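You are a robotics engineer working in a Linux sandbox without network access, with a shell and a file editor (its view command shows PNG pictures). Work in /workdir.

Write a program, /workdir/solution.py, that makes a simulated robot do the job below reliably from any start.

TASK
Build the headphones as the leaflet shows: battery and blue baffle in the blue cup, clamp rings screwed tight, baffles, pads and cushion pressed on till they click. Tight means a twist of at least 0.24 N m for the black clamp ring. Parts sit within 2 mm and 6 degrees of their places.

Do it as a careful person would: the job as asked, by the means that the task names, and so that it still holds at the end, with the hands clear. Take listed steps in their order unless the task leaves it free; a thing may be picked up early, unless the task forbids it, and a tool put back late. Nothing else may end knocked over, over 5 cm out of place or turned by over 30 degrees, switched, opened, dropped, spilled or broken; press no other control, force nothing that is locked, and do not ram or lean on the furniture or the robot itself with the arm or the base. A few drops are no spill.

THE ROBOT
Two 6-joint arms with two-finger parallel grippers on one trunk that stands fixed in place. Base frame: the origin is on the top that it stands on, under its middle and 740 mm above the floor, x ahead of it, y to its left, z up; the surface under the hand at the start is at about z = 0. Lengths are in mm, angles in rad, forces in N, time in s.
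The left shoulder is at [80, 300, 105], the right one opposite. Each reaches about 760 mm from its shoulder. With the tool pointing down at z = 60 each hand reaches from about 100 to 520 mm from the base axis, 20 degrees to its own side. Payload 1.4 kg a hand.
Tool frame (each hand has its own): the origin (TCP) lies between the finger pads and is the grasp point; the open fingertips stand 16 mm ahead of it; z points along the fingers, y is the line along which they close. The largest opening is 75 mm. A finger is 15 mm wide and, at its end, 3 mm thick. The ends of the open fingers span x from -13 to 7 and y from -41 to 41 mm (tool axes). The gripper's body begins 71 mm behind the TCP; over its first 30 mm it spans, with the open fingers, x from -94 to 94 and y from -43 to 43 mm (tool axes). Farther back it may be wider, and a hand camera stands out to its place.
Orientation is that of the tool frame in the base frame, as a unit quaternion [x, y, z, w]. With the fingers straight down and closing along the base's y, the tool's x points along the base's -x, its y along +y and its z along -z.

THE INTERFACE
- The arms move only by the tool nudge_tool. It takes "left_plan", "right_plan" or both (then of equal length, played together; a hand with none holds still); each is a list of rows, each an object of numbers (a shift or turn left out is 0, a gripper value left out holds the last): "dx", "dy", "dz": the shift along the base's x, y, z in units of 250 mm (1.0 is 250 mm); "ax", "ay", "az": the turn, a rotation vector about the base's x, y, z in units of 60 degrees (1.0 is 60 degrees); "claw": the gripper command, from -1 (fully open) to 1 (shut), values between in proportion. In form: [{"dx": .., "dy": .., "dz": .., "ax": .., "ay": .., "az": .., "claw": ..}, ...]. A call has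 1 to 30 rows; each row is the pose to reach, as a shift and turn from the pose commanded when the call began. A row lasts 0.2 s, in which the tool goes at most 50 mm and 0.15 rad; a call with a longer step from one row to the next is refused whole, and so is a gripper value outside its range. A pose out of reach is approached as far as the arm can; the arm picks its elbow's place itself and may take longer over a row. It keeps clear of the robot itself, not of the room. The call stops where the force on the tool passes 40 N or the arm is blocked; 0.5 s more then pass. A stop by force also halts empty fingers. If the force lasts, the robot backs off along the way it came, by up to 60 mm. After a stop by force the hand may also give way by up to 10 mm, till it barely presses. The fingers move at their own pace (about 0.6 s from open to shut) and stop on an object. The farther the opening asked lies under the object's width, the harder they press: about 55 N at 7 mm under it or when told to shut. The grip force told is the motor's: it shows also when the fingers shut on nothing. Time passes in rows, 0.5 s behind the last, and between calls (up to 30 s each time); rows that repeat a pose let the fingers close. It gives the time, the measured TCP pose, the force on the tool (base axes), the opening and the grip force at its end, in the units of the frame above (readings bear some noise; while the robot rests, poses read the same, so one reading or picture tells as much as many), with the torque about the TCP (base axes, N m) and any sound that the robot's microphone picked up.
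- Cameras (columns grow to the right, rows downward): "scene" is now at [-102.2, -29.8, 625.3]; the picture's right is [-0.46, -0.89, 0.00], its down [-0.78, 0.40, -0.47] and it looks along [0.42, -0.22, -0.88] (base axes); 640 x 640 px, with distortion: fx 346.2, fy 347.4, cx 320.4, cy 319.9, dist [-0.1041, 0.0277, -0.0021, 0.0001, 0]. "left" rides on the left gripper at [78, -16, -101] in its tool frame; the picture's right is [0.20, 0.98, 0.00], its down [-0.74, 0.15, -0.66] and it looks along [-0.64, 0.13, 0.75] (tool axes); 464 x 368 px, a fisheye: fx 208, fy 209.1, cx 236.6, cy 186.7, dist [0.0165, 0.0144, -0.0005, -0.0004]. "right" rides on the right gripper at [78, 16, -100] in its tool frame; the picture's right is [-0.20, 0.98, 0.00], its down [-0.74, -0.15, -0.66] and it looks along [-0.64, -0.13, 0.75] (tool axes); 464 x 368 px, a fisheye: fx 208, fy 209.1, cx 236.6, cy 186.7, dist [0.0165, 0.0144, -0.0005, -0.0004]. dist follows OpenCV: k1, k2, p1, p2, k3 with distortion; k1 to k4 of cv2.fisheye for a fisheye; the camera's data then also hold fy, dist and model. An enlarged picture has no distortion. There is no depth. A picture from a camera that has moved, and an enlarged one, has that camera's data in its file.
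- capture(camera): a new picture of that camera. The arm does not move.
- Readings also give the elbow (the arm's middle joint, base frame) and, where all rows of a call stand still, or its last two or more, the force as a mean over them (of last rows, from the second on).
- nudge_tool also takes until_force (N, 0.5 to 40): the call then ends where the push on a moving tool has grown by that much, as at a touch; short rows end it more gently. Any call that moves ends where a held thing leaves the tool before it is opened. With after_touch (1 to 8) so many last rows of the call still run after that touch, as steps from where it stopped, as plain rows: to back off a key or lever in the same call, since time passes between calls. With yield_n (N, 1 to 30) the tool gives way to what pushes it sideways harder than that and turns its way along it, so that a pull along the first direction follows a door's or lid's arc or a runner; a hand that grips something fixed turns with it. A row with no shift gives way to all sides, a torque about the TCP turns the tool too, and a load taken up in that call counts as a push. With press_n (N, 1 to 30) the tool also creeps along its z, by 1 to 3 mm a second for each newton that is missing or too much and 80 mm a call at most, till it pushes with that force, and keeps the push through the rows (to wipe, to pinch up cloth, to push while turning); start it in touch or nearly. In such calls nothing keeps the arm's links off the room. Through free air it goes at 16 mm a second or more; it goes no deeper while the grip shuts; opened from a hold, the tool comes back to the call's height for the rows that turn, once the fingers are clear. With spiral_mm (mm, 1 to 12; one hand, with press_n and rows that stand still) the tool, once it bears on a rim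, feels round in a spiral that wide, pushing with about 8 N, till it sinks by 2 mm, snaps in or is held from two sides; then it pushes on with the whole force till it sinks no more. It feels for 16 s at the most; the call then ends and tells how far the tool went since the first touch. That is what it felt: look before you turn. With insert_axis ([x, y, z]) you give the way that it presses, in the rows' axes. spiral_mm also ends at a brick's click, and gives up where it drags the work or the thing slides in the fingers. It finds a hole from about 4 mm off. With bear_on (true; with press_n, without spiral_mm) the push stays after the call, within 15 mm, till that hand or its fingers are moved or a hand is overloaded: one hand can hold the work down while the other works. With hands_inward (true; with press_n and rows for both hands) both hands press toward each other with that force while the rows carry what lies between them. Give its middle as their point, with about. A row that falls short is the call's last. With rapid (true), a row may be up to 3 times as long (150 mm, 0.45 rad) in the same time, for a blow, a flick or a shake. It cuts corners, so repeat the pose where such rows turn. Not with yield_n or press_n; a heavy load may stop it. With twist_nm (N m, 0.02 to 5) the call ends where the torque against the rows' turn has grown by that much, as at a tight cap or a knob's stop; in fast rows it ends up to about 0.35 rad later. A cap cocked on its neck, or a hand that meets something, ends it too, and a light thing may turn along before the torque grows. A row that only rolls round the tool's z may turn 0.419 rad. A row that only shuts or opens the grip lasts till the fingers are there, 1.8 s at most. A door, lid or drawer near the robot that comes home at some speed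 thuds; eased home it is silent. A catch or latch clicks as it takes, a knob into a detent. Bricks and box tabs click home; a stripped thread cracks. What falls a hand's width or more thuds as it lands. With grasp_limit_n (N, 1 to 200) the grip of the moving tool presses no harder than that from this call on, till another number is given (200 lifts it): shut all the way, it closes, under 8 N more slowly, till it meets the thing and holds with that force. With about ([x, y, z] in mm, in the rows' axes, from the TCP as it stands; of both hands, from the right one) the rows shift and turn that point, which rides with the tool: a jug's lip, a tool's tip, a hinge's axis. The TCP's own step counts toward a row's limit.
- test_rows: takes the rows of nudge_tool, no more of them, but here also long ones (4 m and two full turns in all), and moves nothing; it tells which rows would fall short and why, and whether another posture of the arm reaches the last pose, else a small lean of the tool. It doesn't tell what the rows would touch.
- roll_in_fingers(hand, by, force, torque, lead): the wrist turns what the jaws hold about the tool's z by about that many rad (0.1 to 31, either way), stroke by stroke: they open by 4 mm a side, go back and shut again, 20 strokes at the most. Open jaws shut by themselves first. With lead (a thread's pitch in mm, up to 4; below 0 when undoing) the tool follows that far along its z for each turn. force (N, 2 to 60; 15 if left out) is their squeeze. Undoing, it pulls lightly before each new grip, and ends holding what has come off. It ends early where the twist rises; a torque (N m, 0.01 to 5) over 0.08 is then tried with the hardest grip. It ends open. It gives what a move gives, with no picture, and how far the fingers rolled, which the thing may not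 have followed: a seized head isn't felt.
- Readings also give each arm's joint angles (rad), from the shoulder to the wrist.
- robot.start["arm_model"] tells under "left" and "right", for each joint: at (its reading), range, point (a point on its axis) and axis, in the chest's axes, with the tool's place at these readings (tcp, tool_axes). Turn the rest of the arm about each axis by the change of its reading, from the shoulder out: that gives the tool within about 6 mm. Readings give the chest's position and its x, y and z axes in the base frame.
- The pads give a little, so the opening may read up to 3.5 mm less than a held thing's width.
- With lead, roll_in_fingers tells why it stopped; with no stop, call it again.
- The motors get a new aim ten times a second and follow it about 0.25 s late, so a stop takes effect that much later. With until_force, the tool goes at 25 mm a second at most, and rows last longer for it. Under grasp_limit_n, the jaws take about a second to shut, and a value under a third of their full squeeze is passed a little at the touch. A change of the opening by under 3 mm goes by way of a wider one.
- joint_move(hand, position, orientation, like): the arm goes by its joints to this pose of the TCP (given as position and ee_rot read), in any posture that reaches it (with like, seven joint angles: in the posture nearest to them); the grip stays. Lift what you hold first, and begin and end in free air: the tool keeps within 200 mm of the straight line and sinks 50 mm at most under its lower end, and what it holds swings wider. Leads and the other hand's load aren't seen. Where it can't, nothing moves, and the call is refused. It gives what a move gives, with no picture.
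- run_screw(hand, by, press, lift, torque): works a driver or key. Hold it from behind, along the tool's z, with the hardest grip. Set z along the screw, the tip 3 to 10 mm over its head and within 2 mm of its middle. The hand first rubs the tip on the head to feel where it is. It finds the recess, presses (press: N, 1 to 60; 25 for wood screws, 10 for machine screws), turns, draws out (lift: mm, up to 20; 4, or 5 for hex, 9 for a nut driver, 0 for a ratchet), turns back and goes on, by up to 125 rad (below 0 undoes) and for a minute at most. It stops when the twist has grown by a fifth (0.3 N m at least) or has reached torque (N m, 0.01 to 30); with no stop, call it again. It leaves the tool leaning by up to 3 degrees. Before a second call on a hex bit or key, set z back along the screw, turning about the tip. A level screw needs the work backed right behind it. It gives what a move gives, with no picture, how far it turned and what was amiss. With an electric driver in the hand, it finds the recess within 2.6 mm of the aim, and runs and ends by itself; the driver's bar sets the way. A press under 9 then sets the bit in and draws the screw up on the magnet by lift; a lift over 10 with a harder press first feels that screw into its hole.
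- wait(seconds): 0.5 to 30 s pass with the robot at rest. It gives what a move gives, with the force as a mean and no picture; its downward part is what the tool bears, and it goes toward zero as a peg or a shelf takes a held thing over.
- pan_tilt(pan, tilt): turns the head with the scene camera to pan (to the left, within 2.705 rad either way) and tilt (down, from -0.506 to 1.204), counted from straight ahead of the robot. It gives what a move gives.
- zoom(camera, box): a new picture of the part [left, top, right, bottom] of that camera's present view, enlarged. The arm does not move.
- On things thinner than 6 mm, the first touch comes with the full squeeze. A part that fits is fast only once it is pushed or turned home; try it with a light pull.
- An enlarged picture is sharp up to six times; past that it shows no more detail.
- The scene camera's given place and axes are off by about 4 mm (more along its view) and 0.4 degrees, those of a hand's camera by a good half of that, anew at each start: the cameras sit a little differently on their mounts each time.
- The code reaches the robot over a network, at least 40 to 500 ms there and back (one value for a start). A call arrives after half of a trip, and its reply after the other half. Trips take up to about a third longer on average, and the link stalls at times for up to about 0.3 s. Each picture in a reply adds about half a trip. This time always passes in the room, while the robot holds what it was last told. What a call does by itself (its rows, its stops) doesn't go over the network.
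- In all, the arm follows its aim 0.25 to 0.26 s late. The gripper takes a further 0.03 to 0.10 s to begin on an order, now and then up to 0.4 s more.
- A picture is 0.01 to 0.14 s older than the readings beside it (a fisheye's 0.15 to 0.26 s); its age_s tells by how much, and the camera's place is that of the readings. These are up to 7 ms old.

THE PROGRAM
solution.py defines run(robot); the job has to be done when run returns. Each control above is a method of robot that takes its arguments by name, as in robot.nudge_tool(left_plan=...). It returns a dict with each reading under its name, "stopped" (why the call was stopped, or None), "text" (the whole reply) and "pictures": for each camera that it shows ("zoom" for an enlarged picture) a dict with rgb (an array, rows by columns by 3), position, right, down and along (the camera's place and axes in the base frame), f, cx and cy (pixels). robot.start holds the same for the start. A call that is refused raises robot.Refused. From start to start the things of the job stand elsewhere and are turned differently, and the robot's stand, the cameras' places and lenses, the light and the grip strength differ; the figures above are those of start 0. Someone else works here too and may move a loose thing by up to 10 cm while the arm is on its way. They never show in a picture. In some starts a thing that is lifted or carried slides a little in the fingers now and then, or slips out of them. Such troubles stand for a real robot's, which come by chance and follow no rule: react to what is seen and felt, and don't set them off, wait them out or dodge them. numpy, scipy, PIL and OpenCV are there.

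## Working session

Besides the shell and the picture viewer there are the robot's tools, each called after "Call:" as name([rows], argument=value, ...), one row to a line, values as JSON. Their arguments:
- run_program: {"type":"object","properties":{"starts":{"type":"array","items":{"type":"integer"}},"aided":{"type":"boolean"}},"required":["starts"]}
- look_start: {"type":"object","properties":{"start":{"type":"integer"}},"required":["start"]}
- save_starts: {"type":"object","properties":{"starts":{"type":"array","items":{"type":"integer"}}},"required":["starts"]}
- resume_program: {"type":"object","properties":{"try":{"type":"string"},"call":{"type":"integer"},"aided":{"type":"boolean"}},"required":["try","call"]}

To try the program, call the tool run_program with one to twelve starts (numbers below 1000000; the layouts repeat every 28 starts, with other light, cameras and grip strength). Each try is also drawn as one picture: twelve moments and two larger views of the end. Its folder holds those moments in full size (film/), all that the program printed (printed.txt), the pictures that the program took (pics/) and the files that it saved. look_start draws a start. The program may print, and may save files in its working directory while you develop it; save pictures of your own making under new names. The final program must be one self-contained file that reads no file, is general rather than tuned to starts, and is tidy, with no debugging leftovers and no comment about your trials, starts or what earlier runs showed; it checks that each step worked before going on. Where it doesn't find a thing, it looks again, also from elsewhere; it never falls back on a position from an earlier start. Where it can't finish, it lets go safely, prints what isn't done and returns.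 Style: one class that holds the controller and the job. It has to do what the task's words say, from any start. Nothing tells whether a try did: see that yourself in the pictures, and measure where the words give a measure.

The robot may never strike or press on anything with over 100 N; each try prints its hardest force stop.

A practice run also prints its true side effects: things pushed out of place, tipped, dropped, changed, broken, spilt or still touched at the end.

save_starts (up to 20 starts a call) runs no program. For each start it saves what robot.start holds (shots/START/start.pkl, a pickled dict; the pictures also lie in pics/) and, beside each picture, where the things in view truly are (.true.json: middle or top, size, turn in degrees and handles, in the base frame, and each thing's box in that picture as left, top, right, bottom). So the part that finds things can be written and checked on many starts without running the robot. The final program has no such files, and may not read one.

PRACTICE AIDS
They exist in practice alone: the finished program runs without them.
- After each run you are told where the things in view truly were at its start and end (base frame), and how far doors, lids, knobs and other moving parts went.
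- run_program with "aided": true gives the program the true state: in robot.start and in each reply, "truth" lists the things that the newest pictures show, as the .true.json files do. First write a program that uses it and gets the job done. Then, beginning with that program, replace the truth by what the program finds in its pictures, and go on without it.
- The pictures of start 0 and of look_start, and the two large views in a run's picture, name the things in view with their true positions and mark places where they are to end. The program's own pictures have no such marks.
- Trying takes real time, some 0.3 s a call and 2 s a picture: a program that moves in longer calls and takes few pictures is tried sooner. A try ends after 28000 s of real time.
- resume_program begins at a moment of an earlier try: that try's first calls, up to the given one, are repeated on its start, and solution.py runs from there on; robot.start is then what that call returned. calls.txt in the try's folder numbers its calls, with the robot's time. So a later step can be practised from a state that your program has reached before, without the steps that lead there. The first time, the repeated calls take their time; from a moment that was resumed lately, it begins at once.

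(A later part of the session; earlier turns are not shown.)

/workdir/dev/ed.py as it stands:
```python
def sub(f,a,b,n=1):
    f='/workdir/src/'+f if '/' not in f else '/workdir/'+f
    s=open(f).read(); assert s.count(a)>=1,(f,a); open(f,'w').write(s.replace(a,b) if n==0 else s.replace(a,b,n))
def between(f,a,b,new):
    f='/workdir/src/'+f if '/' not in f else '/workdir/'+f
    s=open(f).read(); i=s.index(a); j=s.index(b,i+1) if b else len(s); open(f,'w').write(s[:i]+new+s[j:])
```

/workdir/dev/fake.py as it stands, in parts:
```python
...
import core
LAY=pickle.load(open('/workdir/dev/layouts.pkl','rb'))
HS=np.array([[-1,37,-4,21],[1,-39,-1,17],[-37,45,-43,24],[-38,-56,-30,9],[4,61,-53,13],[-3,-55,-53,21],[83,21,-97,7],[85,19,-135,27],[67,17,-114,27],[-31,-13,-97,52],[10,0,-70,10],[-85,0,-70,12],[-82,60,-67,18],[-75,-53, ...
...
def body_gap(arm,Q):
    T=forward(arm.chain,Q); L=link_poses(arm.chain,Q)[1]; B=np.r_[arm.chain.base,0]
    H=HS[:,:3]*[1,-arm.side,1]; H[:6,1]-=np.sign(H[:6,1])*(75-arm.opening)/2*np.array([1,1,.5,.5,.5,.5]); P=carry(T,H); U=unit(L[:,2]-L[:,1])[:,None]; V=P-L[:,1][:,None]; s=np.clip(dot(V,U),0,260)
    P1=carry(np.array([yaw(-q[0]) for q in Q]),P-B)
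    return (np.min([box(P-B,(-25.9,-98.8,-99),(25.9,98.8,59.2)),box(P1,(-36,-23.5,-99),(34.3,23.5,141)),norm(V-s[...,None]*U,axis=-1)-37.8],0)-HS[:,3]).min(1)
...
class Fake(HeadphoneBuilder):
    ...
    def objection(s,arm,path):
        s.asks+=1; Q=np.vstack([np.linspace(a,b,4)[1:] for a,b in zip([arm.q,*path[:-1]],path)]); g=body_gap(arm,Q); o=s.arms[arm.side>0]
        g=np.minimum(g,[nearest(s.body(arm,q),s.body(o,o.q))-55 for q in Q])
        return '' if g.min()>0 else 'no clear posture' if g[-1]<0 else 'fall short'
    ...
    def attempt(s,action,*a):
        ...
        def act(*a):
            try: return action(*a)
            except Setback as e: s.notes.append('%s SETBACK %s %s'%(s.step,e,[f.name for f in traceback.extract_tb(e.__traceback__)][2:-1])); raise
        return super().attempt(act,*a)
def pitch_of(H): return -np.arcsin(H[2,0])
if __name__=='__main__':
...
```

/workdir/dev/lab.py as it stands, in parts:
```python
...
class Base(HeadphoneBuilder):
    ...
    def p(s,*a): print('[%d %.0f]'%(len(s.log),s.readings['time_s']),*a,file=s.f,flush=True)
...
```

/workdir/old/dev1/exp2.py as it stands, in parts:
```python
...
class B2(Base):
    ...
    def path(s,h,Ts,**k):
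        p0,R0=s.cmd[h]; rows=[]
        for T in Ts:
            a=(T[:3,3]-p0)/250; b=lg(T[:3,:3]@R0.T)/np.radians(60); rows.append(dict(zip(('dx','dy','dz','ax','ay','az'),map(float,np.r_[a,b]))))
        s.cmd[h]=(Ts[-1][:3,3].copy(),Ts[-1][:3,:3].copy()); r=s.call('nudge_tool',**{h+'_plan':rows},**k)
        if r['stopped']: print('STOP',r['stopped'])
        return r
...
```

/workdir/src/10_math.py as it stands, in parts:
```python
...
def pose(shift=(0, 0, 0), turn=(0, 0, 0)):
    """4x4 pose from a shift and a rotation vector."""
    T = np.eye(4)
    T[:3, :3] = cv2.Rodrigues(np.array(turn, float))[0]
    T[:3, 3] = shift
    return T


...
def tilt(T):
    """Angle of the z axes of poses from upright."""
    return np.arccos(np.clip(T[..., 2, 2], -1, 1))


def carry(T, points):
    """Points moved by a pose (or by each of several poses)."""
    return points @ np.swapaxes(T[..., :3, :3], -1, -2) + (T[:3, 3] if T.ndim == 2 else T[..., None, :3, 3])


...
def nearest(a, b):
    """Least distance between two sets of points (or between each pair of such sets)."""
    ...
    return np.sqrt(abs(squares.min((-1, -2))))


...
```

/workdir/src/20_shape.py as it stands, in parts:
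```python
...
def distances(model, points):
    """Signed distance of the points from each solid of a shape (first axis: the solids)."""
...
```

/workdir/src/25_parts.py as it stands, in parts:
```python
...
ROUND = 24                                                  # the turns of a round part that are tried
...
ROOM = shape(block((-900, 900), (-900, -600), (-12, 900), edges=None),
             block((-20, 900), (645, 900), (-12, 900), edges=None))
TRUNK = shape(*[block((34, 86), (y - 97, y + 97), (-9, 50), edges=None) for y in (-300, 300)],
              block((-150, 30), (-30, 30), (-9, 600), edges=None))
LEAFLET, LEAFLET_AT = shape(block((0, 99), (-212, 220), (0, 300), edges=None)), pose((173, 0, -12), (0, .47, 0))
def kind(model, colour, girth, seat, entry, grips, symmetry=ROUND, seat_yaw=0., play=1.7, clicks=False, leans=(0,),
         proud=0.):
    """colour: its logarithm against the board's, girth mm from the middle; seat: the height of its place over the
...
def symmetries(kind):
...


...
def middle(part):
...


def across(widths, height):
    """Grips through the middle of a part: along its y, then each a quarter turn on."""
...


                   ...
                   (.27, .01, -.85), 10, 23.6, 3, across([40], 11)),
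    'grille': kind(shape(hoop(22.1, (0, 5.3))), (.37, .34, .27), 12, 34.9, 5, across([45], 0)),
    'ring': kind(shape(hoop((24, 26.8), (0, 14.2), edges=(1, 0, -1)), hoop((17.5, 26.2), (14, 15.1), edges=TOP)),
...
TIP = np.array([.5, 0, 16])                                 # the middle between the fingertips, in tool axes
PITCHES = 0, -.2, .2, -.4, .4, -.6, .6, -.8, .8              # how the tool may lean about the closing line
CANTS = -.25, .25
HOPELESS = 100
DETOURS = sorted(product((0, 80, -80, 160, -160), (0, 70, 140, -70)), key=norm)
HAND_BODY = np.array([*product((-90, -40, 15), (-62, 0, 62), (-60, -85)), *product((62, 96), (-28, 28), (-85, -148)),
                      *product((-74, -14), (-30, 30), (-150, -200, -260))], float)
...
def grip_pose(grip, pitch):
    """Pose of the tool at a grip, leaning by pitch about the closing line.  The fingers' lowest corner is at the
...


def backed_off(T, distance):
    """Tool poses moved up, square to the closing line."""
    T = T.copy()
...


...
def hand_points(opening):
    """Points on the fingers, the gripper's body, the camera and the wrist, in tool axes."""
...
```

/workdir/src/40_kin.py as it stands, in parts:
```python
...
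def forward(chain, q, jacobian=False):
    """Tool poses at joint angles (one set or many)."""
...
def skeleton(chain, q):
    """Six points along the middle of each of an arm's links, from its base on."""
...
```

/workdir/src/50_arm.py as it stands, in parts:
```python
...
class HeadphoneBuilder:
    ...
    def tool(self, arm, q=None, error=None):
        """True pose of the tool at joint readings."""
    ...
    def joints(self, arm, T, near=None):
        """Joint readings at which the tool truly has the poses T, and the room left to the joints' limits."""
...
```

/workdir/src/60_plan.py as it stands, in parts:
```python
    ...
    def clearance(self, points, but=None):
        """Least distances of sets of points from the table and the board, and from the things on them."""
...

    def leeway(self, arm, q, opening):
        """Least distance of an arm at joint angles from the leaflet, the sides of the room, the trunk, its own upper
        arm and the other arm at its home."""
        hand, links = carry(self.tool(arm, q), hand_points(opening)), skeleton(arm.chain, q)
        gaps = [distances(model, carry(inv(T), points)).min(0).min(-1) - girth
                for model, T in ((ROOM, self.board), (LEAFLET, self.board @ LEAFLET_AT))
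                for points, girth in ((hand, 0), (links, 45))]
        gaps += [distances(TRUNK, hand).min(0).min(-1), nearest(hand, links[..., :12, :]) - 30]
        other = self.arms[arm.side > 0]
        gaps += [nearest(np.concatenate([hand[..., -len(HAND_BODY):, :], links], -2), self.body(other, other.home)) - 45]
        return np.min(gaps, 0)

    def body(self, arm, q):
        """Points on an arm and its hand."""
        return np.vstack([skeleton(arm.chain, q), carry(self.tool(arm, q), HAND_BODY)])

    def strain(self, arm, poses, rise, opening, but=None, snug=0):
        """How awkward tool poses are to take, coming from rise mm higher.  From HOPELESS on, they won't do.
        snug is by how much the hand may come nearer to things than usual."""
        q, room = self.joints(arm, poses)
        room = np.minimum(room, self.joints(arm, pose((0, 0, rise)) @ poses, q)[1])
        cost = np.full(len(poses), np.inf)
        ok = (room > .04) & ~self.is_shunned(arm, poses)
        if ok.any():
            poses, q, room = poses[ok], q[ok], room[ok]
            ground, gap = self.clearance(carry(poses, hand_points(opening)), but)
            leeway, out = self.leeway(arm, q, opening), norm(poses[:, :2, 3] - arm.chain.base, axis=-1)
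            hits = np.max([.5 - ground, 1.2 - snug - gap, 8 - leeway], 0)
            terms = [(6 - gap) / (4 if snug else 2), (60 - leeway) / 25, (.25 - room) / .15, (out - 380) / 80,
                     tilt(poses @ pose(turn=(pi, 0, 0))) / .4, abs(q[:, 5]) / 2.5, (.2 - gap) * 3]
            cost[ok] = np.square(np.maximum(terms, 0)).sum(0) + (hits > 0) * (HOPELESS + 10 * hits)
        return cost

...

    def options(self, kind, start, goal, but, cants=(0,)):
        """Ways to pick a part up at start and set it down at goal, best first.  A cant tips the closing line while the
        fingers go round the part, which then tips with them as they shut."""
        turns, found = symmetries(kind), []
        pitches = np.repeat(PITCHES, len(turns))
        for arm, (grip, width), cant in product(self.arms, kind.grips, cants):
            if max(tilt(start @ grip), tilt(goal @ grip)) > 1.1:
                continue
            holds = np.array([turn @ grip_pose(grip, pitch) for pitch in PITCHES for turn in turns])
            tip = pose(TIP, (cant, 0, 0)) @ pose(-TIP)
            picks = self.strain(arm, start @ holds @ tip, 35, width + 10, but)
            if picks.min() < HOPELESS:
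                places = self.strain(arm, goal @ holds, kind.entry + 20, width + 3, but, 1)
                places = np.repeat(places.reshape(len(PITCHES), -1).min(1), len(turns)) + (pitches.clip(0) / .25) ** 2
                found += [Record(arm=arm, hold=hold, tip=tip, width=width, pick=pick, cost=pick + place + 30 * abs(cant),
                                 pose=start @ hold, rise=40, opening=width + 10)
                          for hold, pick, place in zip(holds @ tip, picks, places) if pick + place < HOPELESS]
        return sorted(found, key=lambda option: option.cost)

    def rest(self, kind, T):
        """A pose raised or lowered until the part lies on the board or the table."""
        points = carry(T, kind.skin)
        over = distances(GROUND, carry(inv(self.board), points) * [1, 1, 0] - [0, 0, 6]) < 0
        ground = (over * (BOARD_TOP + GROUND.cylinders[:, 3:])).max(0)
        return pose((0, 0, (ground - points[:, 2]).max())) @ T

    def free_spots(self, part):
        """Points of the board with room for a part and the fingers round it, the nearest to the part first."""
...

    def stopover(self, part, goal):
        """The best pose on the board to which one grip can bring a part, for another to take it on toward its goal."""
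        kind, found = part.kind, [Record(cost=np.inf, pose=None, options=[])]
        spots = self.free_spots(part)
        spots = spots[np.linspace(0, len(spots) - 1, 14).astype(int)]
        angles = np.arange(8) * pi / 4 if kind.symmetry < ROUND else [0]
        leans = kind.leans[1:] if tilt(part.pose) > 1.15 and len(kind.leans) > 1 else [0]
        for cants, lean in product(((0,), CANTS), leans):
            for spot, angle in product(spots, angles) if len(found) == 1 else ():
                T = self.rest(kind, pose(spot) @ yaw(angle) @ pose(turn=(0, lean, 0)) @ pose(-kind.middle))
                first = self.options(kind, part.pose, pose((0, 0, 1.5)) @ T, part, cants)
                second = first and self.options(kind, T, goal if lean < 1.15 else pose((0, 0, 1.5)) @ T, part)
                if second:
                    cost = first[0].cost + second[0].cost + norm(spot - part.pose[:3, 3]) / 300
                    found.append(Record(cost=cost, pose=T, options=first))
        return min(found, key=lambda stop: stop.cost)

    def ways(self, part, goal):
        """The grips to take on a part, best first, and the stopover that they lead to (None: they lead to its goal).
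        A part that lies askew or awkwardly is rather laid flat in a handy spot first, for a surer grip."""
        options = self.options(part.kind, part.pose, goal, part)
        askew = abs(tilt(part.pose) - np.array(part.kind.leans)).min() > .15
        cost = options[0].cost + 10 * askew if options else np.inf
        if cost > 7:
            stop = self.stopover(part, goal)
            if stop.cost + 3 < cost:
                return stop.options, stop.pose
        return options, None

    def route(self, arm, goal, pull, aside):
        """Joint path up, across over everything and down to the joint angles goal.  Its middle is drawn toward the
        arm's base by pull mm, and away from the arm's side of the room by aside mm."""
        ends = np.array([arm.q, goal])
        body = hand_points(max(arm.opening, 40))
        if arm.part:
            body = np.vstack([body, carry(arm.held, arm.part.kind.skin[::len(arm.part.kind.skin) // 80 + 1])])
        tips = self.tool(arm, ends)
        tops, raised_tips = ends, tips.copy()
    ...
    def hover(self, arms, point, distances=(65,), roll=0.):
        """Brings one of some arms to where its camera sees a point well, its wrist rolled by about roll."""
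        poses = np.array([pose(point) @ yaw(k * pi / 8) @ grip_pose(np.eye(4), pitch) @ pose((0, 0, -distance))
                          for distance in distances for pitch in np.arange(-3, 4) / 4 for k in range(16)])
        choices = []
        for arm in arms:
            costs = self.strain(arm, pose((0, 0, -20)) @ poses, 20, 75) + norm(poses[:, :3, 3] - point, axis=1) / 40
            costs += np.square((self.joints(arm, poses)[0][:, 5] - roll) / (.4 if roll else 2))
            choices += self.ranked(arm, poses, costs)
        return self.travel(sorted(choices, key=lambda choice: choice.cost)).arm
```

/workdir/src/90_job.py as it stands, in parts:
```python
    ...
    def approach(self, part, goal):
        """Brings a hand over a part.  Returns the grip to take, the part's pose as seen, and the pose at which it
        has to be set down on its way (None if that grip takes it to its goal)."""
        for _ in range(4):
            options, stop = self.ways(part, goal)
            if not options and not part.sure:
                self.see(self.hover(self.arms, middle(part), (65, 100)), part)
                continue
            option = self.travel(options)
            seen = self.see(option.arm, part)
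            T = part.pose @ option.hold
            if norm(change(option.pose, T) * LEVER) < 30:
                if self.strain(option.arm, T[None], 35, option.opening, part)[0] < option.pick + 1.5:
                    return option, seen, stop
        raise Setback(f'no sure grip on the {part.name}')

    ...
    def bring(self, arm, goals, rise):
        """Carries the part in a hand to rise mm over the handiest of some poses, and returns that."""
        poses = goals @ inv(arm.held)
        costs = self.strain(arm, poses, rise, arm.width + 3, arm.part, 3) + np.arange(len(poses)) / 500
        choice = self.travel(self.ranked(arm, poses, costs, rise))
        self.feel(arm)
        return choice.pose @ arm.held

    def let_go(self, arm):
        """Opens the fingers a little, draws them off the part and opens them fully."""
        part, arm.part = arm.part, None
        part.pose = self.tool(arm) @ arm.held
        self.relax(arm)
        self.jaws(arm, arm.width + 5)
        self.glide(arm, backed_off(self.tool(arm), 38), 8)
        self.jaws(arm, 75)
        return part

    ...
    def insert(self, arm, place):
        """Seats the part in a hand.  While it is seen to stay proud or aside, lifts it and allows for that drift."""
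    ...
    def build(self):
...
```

View /tmp/a.png

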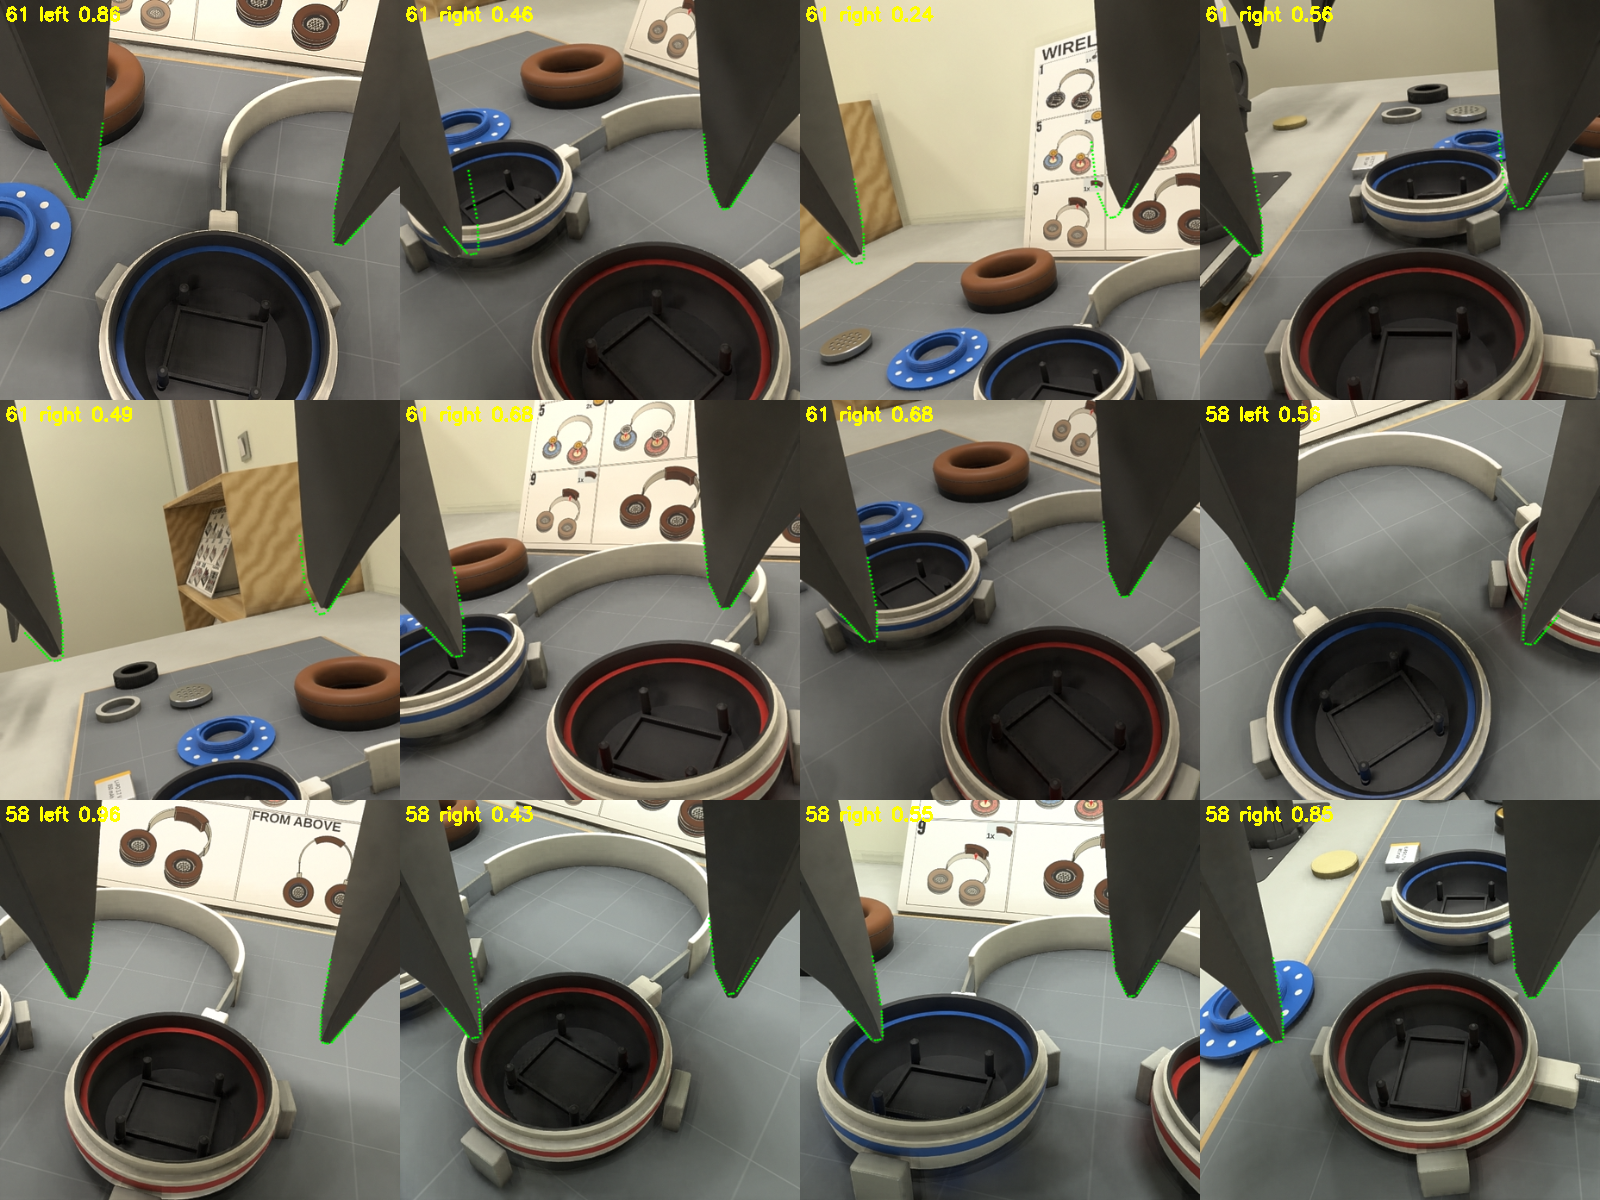

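```bash
cd /workdir/dev; cat > /tmp/e.py <<'E'
from ed import *
sub('25_parts.py','across([45], 0)),','across([45], 0) + across([45], 1.3)),')
sub('dev/fake.py',"            except Setback as e: s.notes","            except Setback as e:\n                if sum('SETBACK' in x and x.startswith(s.step) for x in s.notes)>2: print(s.n,'FAIL',s.board[:2,3],s.notes[-1],[(middle(p).round(),round(np.degrees(tilt(p.pose)))) for p in s.loose if p.name in s.step],file=sys.stderr); os._exit(0)\n                s.notes")
E
PYTHONPATH=. python3 /tmp/e.py; cat > /tmp/t.py <<'E'
import sys; sys.path.insert(0,'/workdir/dev')
from fake import *
def why(s,arm,poses,rise,opening,but):
    q,room=s.joints(arm,poses); r2=s.joints(arm,pose((0,0,rise))@poses,q)[1]; g,gap=s.clearance(carry(poses,hand_points(opening)),but); arm.opening=opening
    return np.c_[room,r2,g,gap,s.leeway(arm,q,opening),body_gap(arm,q),q]
for n,seed,name,k in (3,1,'felt',1),(27,1,'battery',0),(16,0,'driver',1),(6,1,'battery',0):
    b=Fake(n,seed); p=[p for p in b.loose if p.name==name][k]
    print(n,name,b.board[:2,3],middle(p),'z axis',p.pose[:3,2],'x',p.pose[:3,0])
    for arm in b.arms:
        if norm(middle(p)[:2]-arm.chain.base)>560: continue
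        print(arm.name,b.error[arm.span][:9]); A=[]
        for gi,(grip,w) in enumerate(p.kind.grips):
          for cant in 0,-.25,.25:
            pit=np.repeat(np.arange(-6,7)/5,p.kind.symmetry); P=np.array([p.pose@turn@grip_pose(grip,x)@pose(TIP,(cant,0,0))@pose(-TIP) for x in np.arange(-6,7)/5 for turn in symmetries(p.kind)]); W=why(b,arm,P,35,w+10,p)
            A.append(np.c_[pit,pit*0+cant,W])
        A=np.vstack(A); sc=np.min([A[:,2]*200-8,A[:,3]*200-8,A[:,4]*5,A[:,5]*5-5,A[:,7]],0); print(A[np.argsort(-sc)[:5]].round(2))
E
python3 /tmp/t.py
```

```text
3 felt [ 358. -135.] [ 170.54 -311.59   15.83] z axis [-0.61  0.    0.79] x [0.79 0.   0.61]
right [-0.01  0.01  0.02  0.03  0.1   0.02 18.8  -1.4   5.54]
[[-1.2   0.25  0.33  0.18  3.4   2.71 25.97  8.58  0.17  0.16  2.32  1.17  1.63  0.12]
 [-1.2   0.25  0.32  0.17  8.16 10.97 28.01  3.61 -0.26  0.18  2.3   1.18  1.37 -0.07]
 [-1.2   0.    0.34  0.18  5.9   4.38 20.45  1.98  0.18  0.15  2.32  1.17  1.62  0.04]
 [-1.2   0.    0.34  0.18  9.05  2.72 23.92  0.8  -0.04  0.14  2.31  1.17  1.49 -0.06]
 [-1.2  -0.25  0.32  0.17  3.4  13.8  22.73  0.16 -0.24  0.18  2.3   1.19  1.35 -0.23]]
27 battery [358. 165.] [154.59 325.65   4.52] z axis [0. 0. 1.] x [1. 0. 0.]
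left [ -0.02   0.02  -0.    -0.05   0.01   0.01 -17.95  -4.69  12.98]
[[ -0.4    0.     0.49   0.31   5.    20.     7.53  13.32  -0.88  -0.08   2.54   1.04   1.32   0.62]
 [ -0.2    0.     0.45   0.34   5.    20.    -5.64   5.89  -0.75  -0.3    2.6    1.01   1.42   0.77]
 [  0.     0.     0.34   0.3    5.    20.   -12.48   4.84   0.15  -0.61   2.71   1.07   1.56  -1.45]
 [ -0.4    0.25   0.38   0.23   0.21  17.23  -4.87   3.86  -0.31   0.17   2.31   1.15   1.45  -0.32]
 [ -0.6    0.     0.41   0.32   2.44  12.28 -10.57   0.79   0.78  -0.05   2.65   1.01   1.99  -0.73]]
16 driver [358. 165.] [177.08 334.64  15.47] z axis [-0.65  0.    0.76] x [0.76 0.   0.65]
left [0. 0. 0. 0. 0. 0. 0. 0. 0.]
[[-1.2   0.25  0.27  0.12  6.04 15.2  24.48 14.51 -0.33  0.22  2.19  1.27  1.49 -0.29]
 [-1.2  -0.25  0.27  0.13 10.26 11.16 26.98 12.86 -0.35  0.23  2.19  1.26  1.51 -0.12]
 [-1.2   0.    0.28  0.13  8.79 13.49 23.98 12.   -0.34  0.21  2.2   1.26  1.5  -0.21]
 [-1.2   0.25  0.24  0.09  2.3  10.47 24.43 17.48 -0.52  0.29  2.17  1.3   1.35 -0.36]
 [-1.2  -0.25  0.3   0.15  8.84  4.93 22.32 10.55 -0.16  0.18  2.22  1.24  1.65 -0.04]]
6 battery [358.  15.] [177.76 245.68  16.52] z axis [0. 0. 1.] x [1. 0. 0.]
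left [ 0.   -0.01 -0.    0.04  0.   -0.03  9.82  4.85 -7.23]
[[-0.2   0.    0.41  0.26  9.07 17.28  9.46 30.04  0.3  -0.15  2.37  1.08  1.51  0.33]
 [-0.4   0.    0.33  0.18  9.18 12.34 19.04 35.51  0.26  0.06  2.27  1.17  1.47  0.28]
 [-0.2  -0.25  0.36  0.2   5.45 20.   22.19 52.6   0.51 -0.04  2.31  1.14  1.69  0.54]
 [ 0.   -0.25  0.42  0.26  4.83 20.   14.63 43.61  0.59 -0.22  2.4   1.08  1.78  0.65]
 [ 0.    0.    0.49  0.33  8.38 20.   -6.57 23.69  0.36 -0.37  2.48  1.01  1.57  0.4 ]]
right [ 0.    0.02  0.    0.   -0.01 -0.01  5.38  1.68  8.26]
[[  0.4    0.25   0.61   0.44  10.24  20.   -20.91 165.38   1.44   0.96   0.8    0.92   1.78  -0.11]
 [  0.6    0.25   1.06   0.94   9.7   20.    -9.16 232.85   1.43   0.72   1.29   0.47   1.75  -0.1 ]
 [  0.8    0.25   1.39   1.33   8.96  20.     9.18 264.13   1.42   0.59   1.62   0.08   1.72  -0.09]
 [  0.8   -0.25   0.74   0.61   8.33  20.   -11.64 242.1    1.53   0.86   1.08   0.79   2.33   1.28]
 [ -0.6    0.25   0.37   0.37   7.29  14.25 -20.22 228.33   1.61   0.91   1.1    0.82   2.17  -1.68]]
```

```bash
cd /workdir/dev; cat > /tmp/e.py <<'E'
from ed import *
between('60_plan.py','    def leeway','    def body','''    def leeway(self, arm, q, opening):
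        """Least distance of an arm at joint angles from the leaflet, the sides of the room, the trunk, its own upper
        arm and the other arm at its home."""
        points, links, other = hand_points(opening), skeleton(arm.chain, q), self.arms[arm.side > 0]
        gaps = [distances(model, carry(inv(T), some)).min(0).min(-1) - girth
                for model, T in ((ROOM, self.board), (LEAFLET, self.board @ LEAFLET_AT))
                for some, girth in ((carry(self.tool(arm, q), points), 0), (links, 45))]
        hand = carry(forward(arm.chain, q), points)
        whole = np.concatenate([hand[..., -len(HAND_BODY):, :], links], -2)
        return np.min(gaps + [distances(TRUNK, hand).min(0).min(-1), nearest(hand, links[..., :12, :]) - 30,
                              nearest(whole, self.body(other, other.home)) - 45], 0)

''')
sub('60_plan.py','''    def strain(self, arm, poses, rise, opening, but=None, snug=0):
        """How awkward tool poses are to take, coming from rise mm higher.  From HOPELESS on, they won't do.
''','''    def strain(self, arm, poses, opening, but=None, snug=0, rise=RISE):
        """How awkward tool poses are to take, coming from rise mm higher.  From HOPELESS on, they won't do.
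''')
sub('60_plan.py','self.joints(arm, pose((0, 0, rise)) @ poses, q)[1])','self.joints(arm, pose((0, 0, rise)) @ poses, q)[1] + .025)')
between('60_plan.py','    def options','    def rest','''    def grips(self, kind, start, but, extreme=False):
        """For each arm and grip that can take a part at start: the tool's poses on it, and how awkward each is.  A cant
        tips the closing line while the fingers go round the part, which then tips with them as they shut."""
        pitches, found = np.arange(-6, 7) / 5 if extreme else np.arange(-4, 5) / 5, []
        for arm, (grip, width), cant in product(self.arms, kind.grips, (0, -.25, .25) if extreme else [0]):
            if tilt(start @ grip) < 1.1:
                holds = np.array([symmetries(kind) @ grip_pose(grip, pitch) for pitch in pitches])
                tip = pose(TIP, (cant, 0, 0)) @ pose(-TIP)
                costs = self.strain(arm, start @ holds @ tip, width + 10, but) + 30 * abs(cant)
                ok = costs.min(1) < HOPELESS
                found += [Record(arm=arm, grip=grip, width=width, tip=tip, start=start, holds=holds[ok], costs=costs[ok],
                                 pitches=pitches[ok])] * ok.any().item()
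        return found

    def options(self, grips, goal, but):
        """The ways in which some grips can set their part down at goal, best first.  Pitching the hand toward its
        camera spoils the view."""
        found = []
        for way in grips:
            if tilt(goal @ way.grip) < 1.1:
                places = self.strain(way.arm, goal @ way.holds, way.width + 3, but, 1).min(1)
                costs = way.costs + (places + (way.pitches.clip(0) / .25) ** 2)[:, None]
                ok = costs < HOPELESS
                found += [Record(arm=way.arm, hold=hold, tip=way.tip, width=way.width, pick=pick, cost=cost,
                                 pose=way.start @ hold, rise=RISE, opening=way.width + 10)
                          for hold, pick, cost in zip(way.holds[ok] @ way.tip, way.costs[ok], costs[ok])]
        return sorted(found, key=lambda option: option.cost)

''')
between('60_plan.py','    def stopover','    def route','''    def stopover(self, part, goal):
        """The best pose on the board to which one grip can bring a part, for another to take it on toward its goal:
        flat, or at its next lean if it lies on its side; failing that, just as it lies now."""
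        kind, found = part.kind, [Record(cost=np.inf, pose=None, options=[])]
        spots = self.free_spots(part)
        spots = spots[np.linspace(0, len(spots) - 1, 14).astype(int)]
        righted = pose(turn=(0, kind.leans[-2:][0] if tilt(part.pose) > 1.15 else 0, 0)) @ pose(-kind.middle)
        for extreme, attitude in product((False, True), (righted, pose(-middle(part)) @ part.pose)):
            grips = self.grips(kind, part.pose, part, extreme)
            angles = np.arange(1 if kind.symmetry == ROUND and attitude is righted else 8) * pi / 4
            for spot, angle in product(spots, angles):
                T = self.rest(kind, pose(spot) @ yaw(angle) @ attitude)
                first = self.options(grips, pose((0, 0, 1.5)) @ T, part)
                second = first and self.options(self.grips(kind, T, part), goal if attitude is righted else T, part)
                if second:
                    cost = first[0].cost + second[0].cost + norm(spot - part.pose[:3, 3]) / 300
                    found.append(Record(cost=cost, pose=T, options=first))
            if len(found) > 1:
                break
        return min(found, key=lambda stop: stop.cost)

    def ways(self, part, goal):
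        """The grips to take on a part, best first, and the stopover that they lead to (None: they lead to its goal).
        A part that lies askew or awkwardly is rather laid flat in a handy spot first, for a surer grip."""
        options = self.options(self.grips(part.kind, part.pose, part), goal, part)
        askew = abs(tilt(part.pose) - np.array(part.kind.leans)).min() > .15
        cost = options[0].cost + 10 * askew if options else np.inf
        if cost > 7:
            stop = self.stopover(part, goal)
            if stop.cost + 3 < cost:
                return stop.options, stop.pose
        return options, None

''')
sub('60_plan.py','cost = np.full(len(poses), np.inf)','cost = np.full(room.shape, np.inf)')
sub('25_parts.py','CANTS = -.25, .25\n','')
between('25_parts.py','PITCHES =','HOPELESS =','RISE = 40                                                   # from how far above a grip is approached\n')
sub('60_plan.py','self.strain(arm, pose((0, 0, -20)) @ poses, 20, 75)','self.strain(arm, pose((0, 0, -20)) @ poses, 75, rise=20)')
sub('90_job.py','T[None], 35, option.opening, part)','T[None], option.opening, part)')
sub('90_job.py','self.strain(arm, poses, rise, arm.width + 3, arm.part, 3)','self.strain(arm, poses, arm.width + 3, arm.part, 3)')
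sub('90_job.py','backed_off(self.tool(arm), 38)','backed_off(self.tool(arm), RISE - 2)')
E
PYTHONPATH=. python3 /tmp/e.py; ./fk 1 3 27 6 11 7 26 21 16; ./fk 0 16 5
```

```text
3 OK [ 358. -135.] 41s rows 2157 asks 62 | 
6 OK [358.  15.] 16s rows 1842 asks 53 | battery blue r c27 p0.8 t0
7 OK [358. -35.] 25s rows 1904 asks 59 | driver red r c10 p-0.6 t0 | driver red SETBACK no way for the arm to get there ['insert', 'bring']
11 OK [ 358. -235.] 15s rows 1942 asks 54 | cushion band SETBACK no way for the arm to get there ['approach', 'approach'] | cushion band r c26 p0.0 t90 STOP
16 OK [358. 165.] 16s rows 1895 asks 52 | 
21 OK [ 358. -135.] 22s rows 2078 asks 56 | module red r c17 p-0.6 t0 STOP CANT
26 OK [358. 165.] 22s rows 2020 asks 54 | 
27 FAIL [358. 165.] battery blue SETBACK no way for the arm to get there ['approach', 'approach'] [(array([155., 326.,   5.]), 0)]
5 FAIL [308. 215.] cushion band SETBACK no way back for the right arm ['approach', 'approach', 'travel'] [(array([288.,  15.,  27.]), 42)]
16 OK [358. 165.] 39s rows 1955 asks 59 | driver blue SETBACK no way for the arm to get there ['approach', 'approach']
```

```bash
cd /workdir/dev; cat > dbg.py <<'E'
from fake import *
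class F2(Fake):
    def plan(s,arm,T,then):
        r=super().plan(arm,T,then)
        if r is None and s.k>0:
            s.k-=1; goal,room=s.joints(arm,T); print(s.n,s.step,arm.name,'from',s.tool(arm)[:3,3].round(),arm.q,'to',T[:3,3].round(),goal,'room %.2f'%room,'gap',body_gap(arm,np.array([goal,s.joints(arm,then,goal)[0]])))
            for pull,aside in DETOURS[:5]:
                P=s.route(arm,goal,pull,aside)
                if P is None: print('   ',pull,aside,None)
                else: l=s.leeway(arm,P,arm.opening); print('   ',pull,aside,l[[0,l.argmin(),-1]].round(),l.argmin(),len(l),s.objection(arm,P),s.tool(arm,P[l.argmin()])[:3,3].round())
        return r
    def travel(s,ch):
        if not ch: print(s.n,s.step,'no choices',[f.name for f in traceback.extract_stack()][-4:-1],[(p.name,middle(p).round()) for p in s.loose if p.name in s.step])
        return super().travel(ch)
for n in map(int,sys.argv[2:]):
    b=F2(n,int(sys.argv[1])); b.k=2; b.build()
E
export OMP_NUM_THREADS=1 OPENBLAS_NUM_THREADS=1; (python3 dbg.py 0 5 > /tmp/f0.txt 2>&1 &); python3 dbg.py 1 7 11 27 2>&1| uniq; cat /tmp/f0.txt | uniq
```

```text
27 FAIL [358. 165.] battery blue SETBACK no way for the arm to get there ['approach', 'approach', 'travel'] [(array([155., 326.,   5.]), 0)]
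5 FAIL [308. 215.] cushion band SETBACK no way back for the right arm ['approach', 'approach', 'travel', 'travel'] [(array([288.,  15.,  27.]), 42)]
```

```bash
cd /workdir/dev; export OMP_NUM_THREADS=1 OPENBLAS_NUM_THREADS=1; (python3 -u dbg.py 0 5 > /tmp/f0.txt 2>&1 &); python3 -u dbg.py 1 7 11 27 2>&1| uniq; cat /tmp/f0.txt | uniq
```

```text
7 driver red right from [ 584. -376.   49.] [-0.36  1.14  0.62  1.34  1.    1.65] to [ 291. -107.   78.] [0.26 0.34 1.85 1.19 1.02 1.14] room 0.35 gap [161.87 164.24]
    0 0 None
    0 70 None
    0 -70 None
    80 0 None
    -80 0 None
7 driver red right from [ 584. -376.   49.] [-0.36  1.14  0.62  1.34  1.    1.65] to [283. -96.  78.] [ 1.1   0.36  1.83  1.21  2.16 -1.3 ] room 0.32 gap [143.46 140.95]
    0 0 None
    0 70 None
    0 -70 None
    80 0 None
    -80 0 None
The headphones are built.
11 felt blue right from [ 288. -301.   81.] [-0.01  0.05  1.95  1.16  1.59 -0.03] to [ 176. -333.   68.] [-0.52 -0.13  2.26  1.28  1.39 -0.1 ] room 0.26 gap [ 3.23 -4.9 ]
    0 0 [84. 20. 20.] 9 10  [ 176. -333.   68.]
    0 70 [84. 16. 20.] 11 15  [ 187. -311.   74.]
    0 -70 [84. 20. 20.] 14 15  [ 176. -333.   68.]
    80 0 [84. -5. 20.] 9 16 fall short [ 144. -319.   75.]
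    -80 0 [84. 20. 20.] 15 16  [ 176. -333.   68.]
11 felt blue right from [ 288. -301.   81.] [-0.01  0.05  1.95  1.16  1.59 -0.03] to [ 180. -328.   69.] [-0.33 -0.16  2.25  1.27  1.5  -0.12] room 0.27 gap [ 3.75 -6.76]
    0 0 [84. 17. 18.] 6 8  [ 180. -328.   72.]
    0 70 [84. 17. 18.] 11 13  [ 180. -328.   73.]
    0 -70 [84. 17. 18.] 11 13  [ 180. -328.   71.]
    80 0 [84. -4. 18.] 7 13 fall short [ 147. -315.   75.]
    -80 0 [84. 17. 18.] 11 13  [ 180. -328.   72.]
The headphones are built.
27 battery blue left from [ 59. 531. 126.] [-1.49  0.01  1.84  1.32  1.57  0.05] to [155. 330.  62.] [-0.87 -0.19  2.44  1.25  1.32  0.63] room 0.29 gap [-0.19 13.13]
    0 0 [81. 11. 11.] 10 12 no clear posture [155. 330.  62.]
    0 70 [81. 11. 11.] 13 17 no clear posture [156. 330.  67.]
    0 -70 [81. 11. 11.] 15 17 no clear posture [155. 330.  62.]
    80 0 [81. -8. 11.] 8 18 no clear posture [ 97. 369.  94.]
    -80 0 [81. 11. 11.] 16 18 no clear posture [155. 330.  62.]
27 battery blue right from [ 288. -270.  126.] [0.12 0.11 1.71 1.43 1.59 0.03] to [155. 317.  60.] [ 1.33  1.01  0.76  0.7   1.44 -0.12] room 0.71 gap [200.95 223.98]
    0 0 [83. 23. 23.] 32 33 no clear posture [155. 317.  60.]
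    0 70 None
    0 -70 [83. 23. 23.] 37 38 no clear posture [155. 317.  60.]
    80 0 [83. 23. 23.] 38 39 no clear posture [155. 317.  60.]
    -80 0 None
27 battery blue no choices ['assemble', 'approach', 'approach'] [('battery', array([155., 326.,   5.]))]
27 FAIL [358. 165.] battery blue SETBACK no way for the arm to get there ['approach', 'approach', 'travel'] [(array([155., 326.,   5.]), 0)]
5 red baffle red left from [238. 281.  93.] [ 0.24 -0.21  2.14  1.21  1.57 -0.55] to [-11. 142.  61.] [ 2.19 -0.26  2.31  1.09  1.57 -0.88] room 0.44 gap [37.18 34.87]
    0 0 [61. -4. 44.] 20 30  [ 64. 125.  77.]
    0 70 [ 61. -29.  44.] 26 35  [39. 93. 76.]
    0 -70 [61. 11. 44.] 24 35  [ 59. 171.  77.]
    80 0 [61.  6. 44.] 18 35 fall short [ 99. 211.  81.]
    -80 0 [ 61. -25.  44.] 26 35  [34. 89. 76.]
5 red baffle red left from [238. 281.  93.] [ 0.24 -0.21  2.14  1.21  1.57 -0.55] to [-13. 142.  61.] [ 2.31 -0.1   2.23  1.16  1.71 -0.75] room 0.38 gap [39.3  39.01]
    0 0 [ 61. -14.  43.] 20 30  [ 63. 125.  77.]
    0 70 [ 61. -29.  43.] 24 35  [58. 80. 77.]
    0 -70 [61. 12. 43.] 22 35  [ 81. 182.  78.]
    80 0 [61. 10. 43.] 18 36  [101. 213.  82.]
    -80 0 [ 61. -29.  43.] 25 36  [54. 75. 77.]
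5 FAIL [308. 215.] cushion band SETBACK no way back for the right arm ['approach', 'approach', 'travel', 'travel'] [(array([288.,  15.,  27.]), 42)]
```

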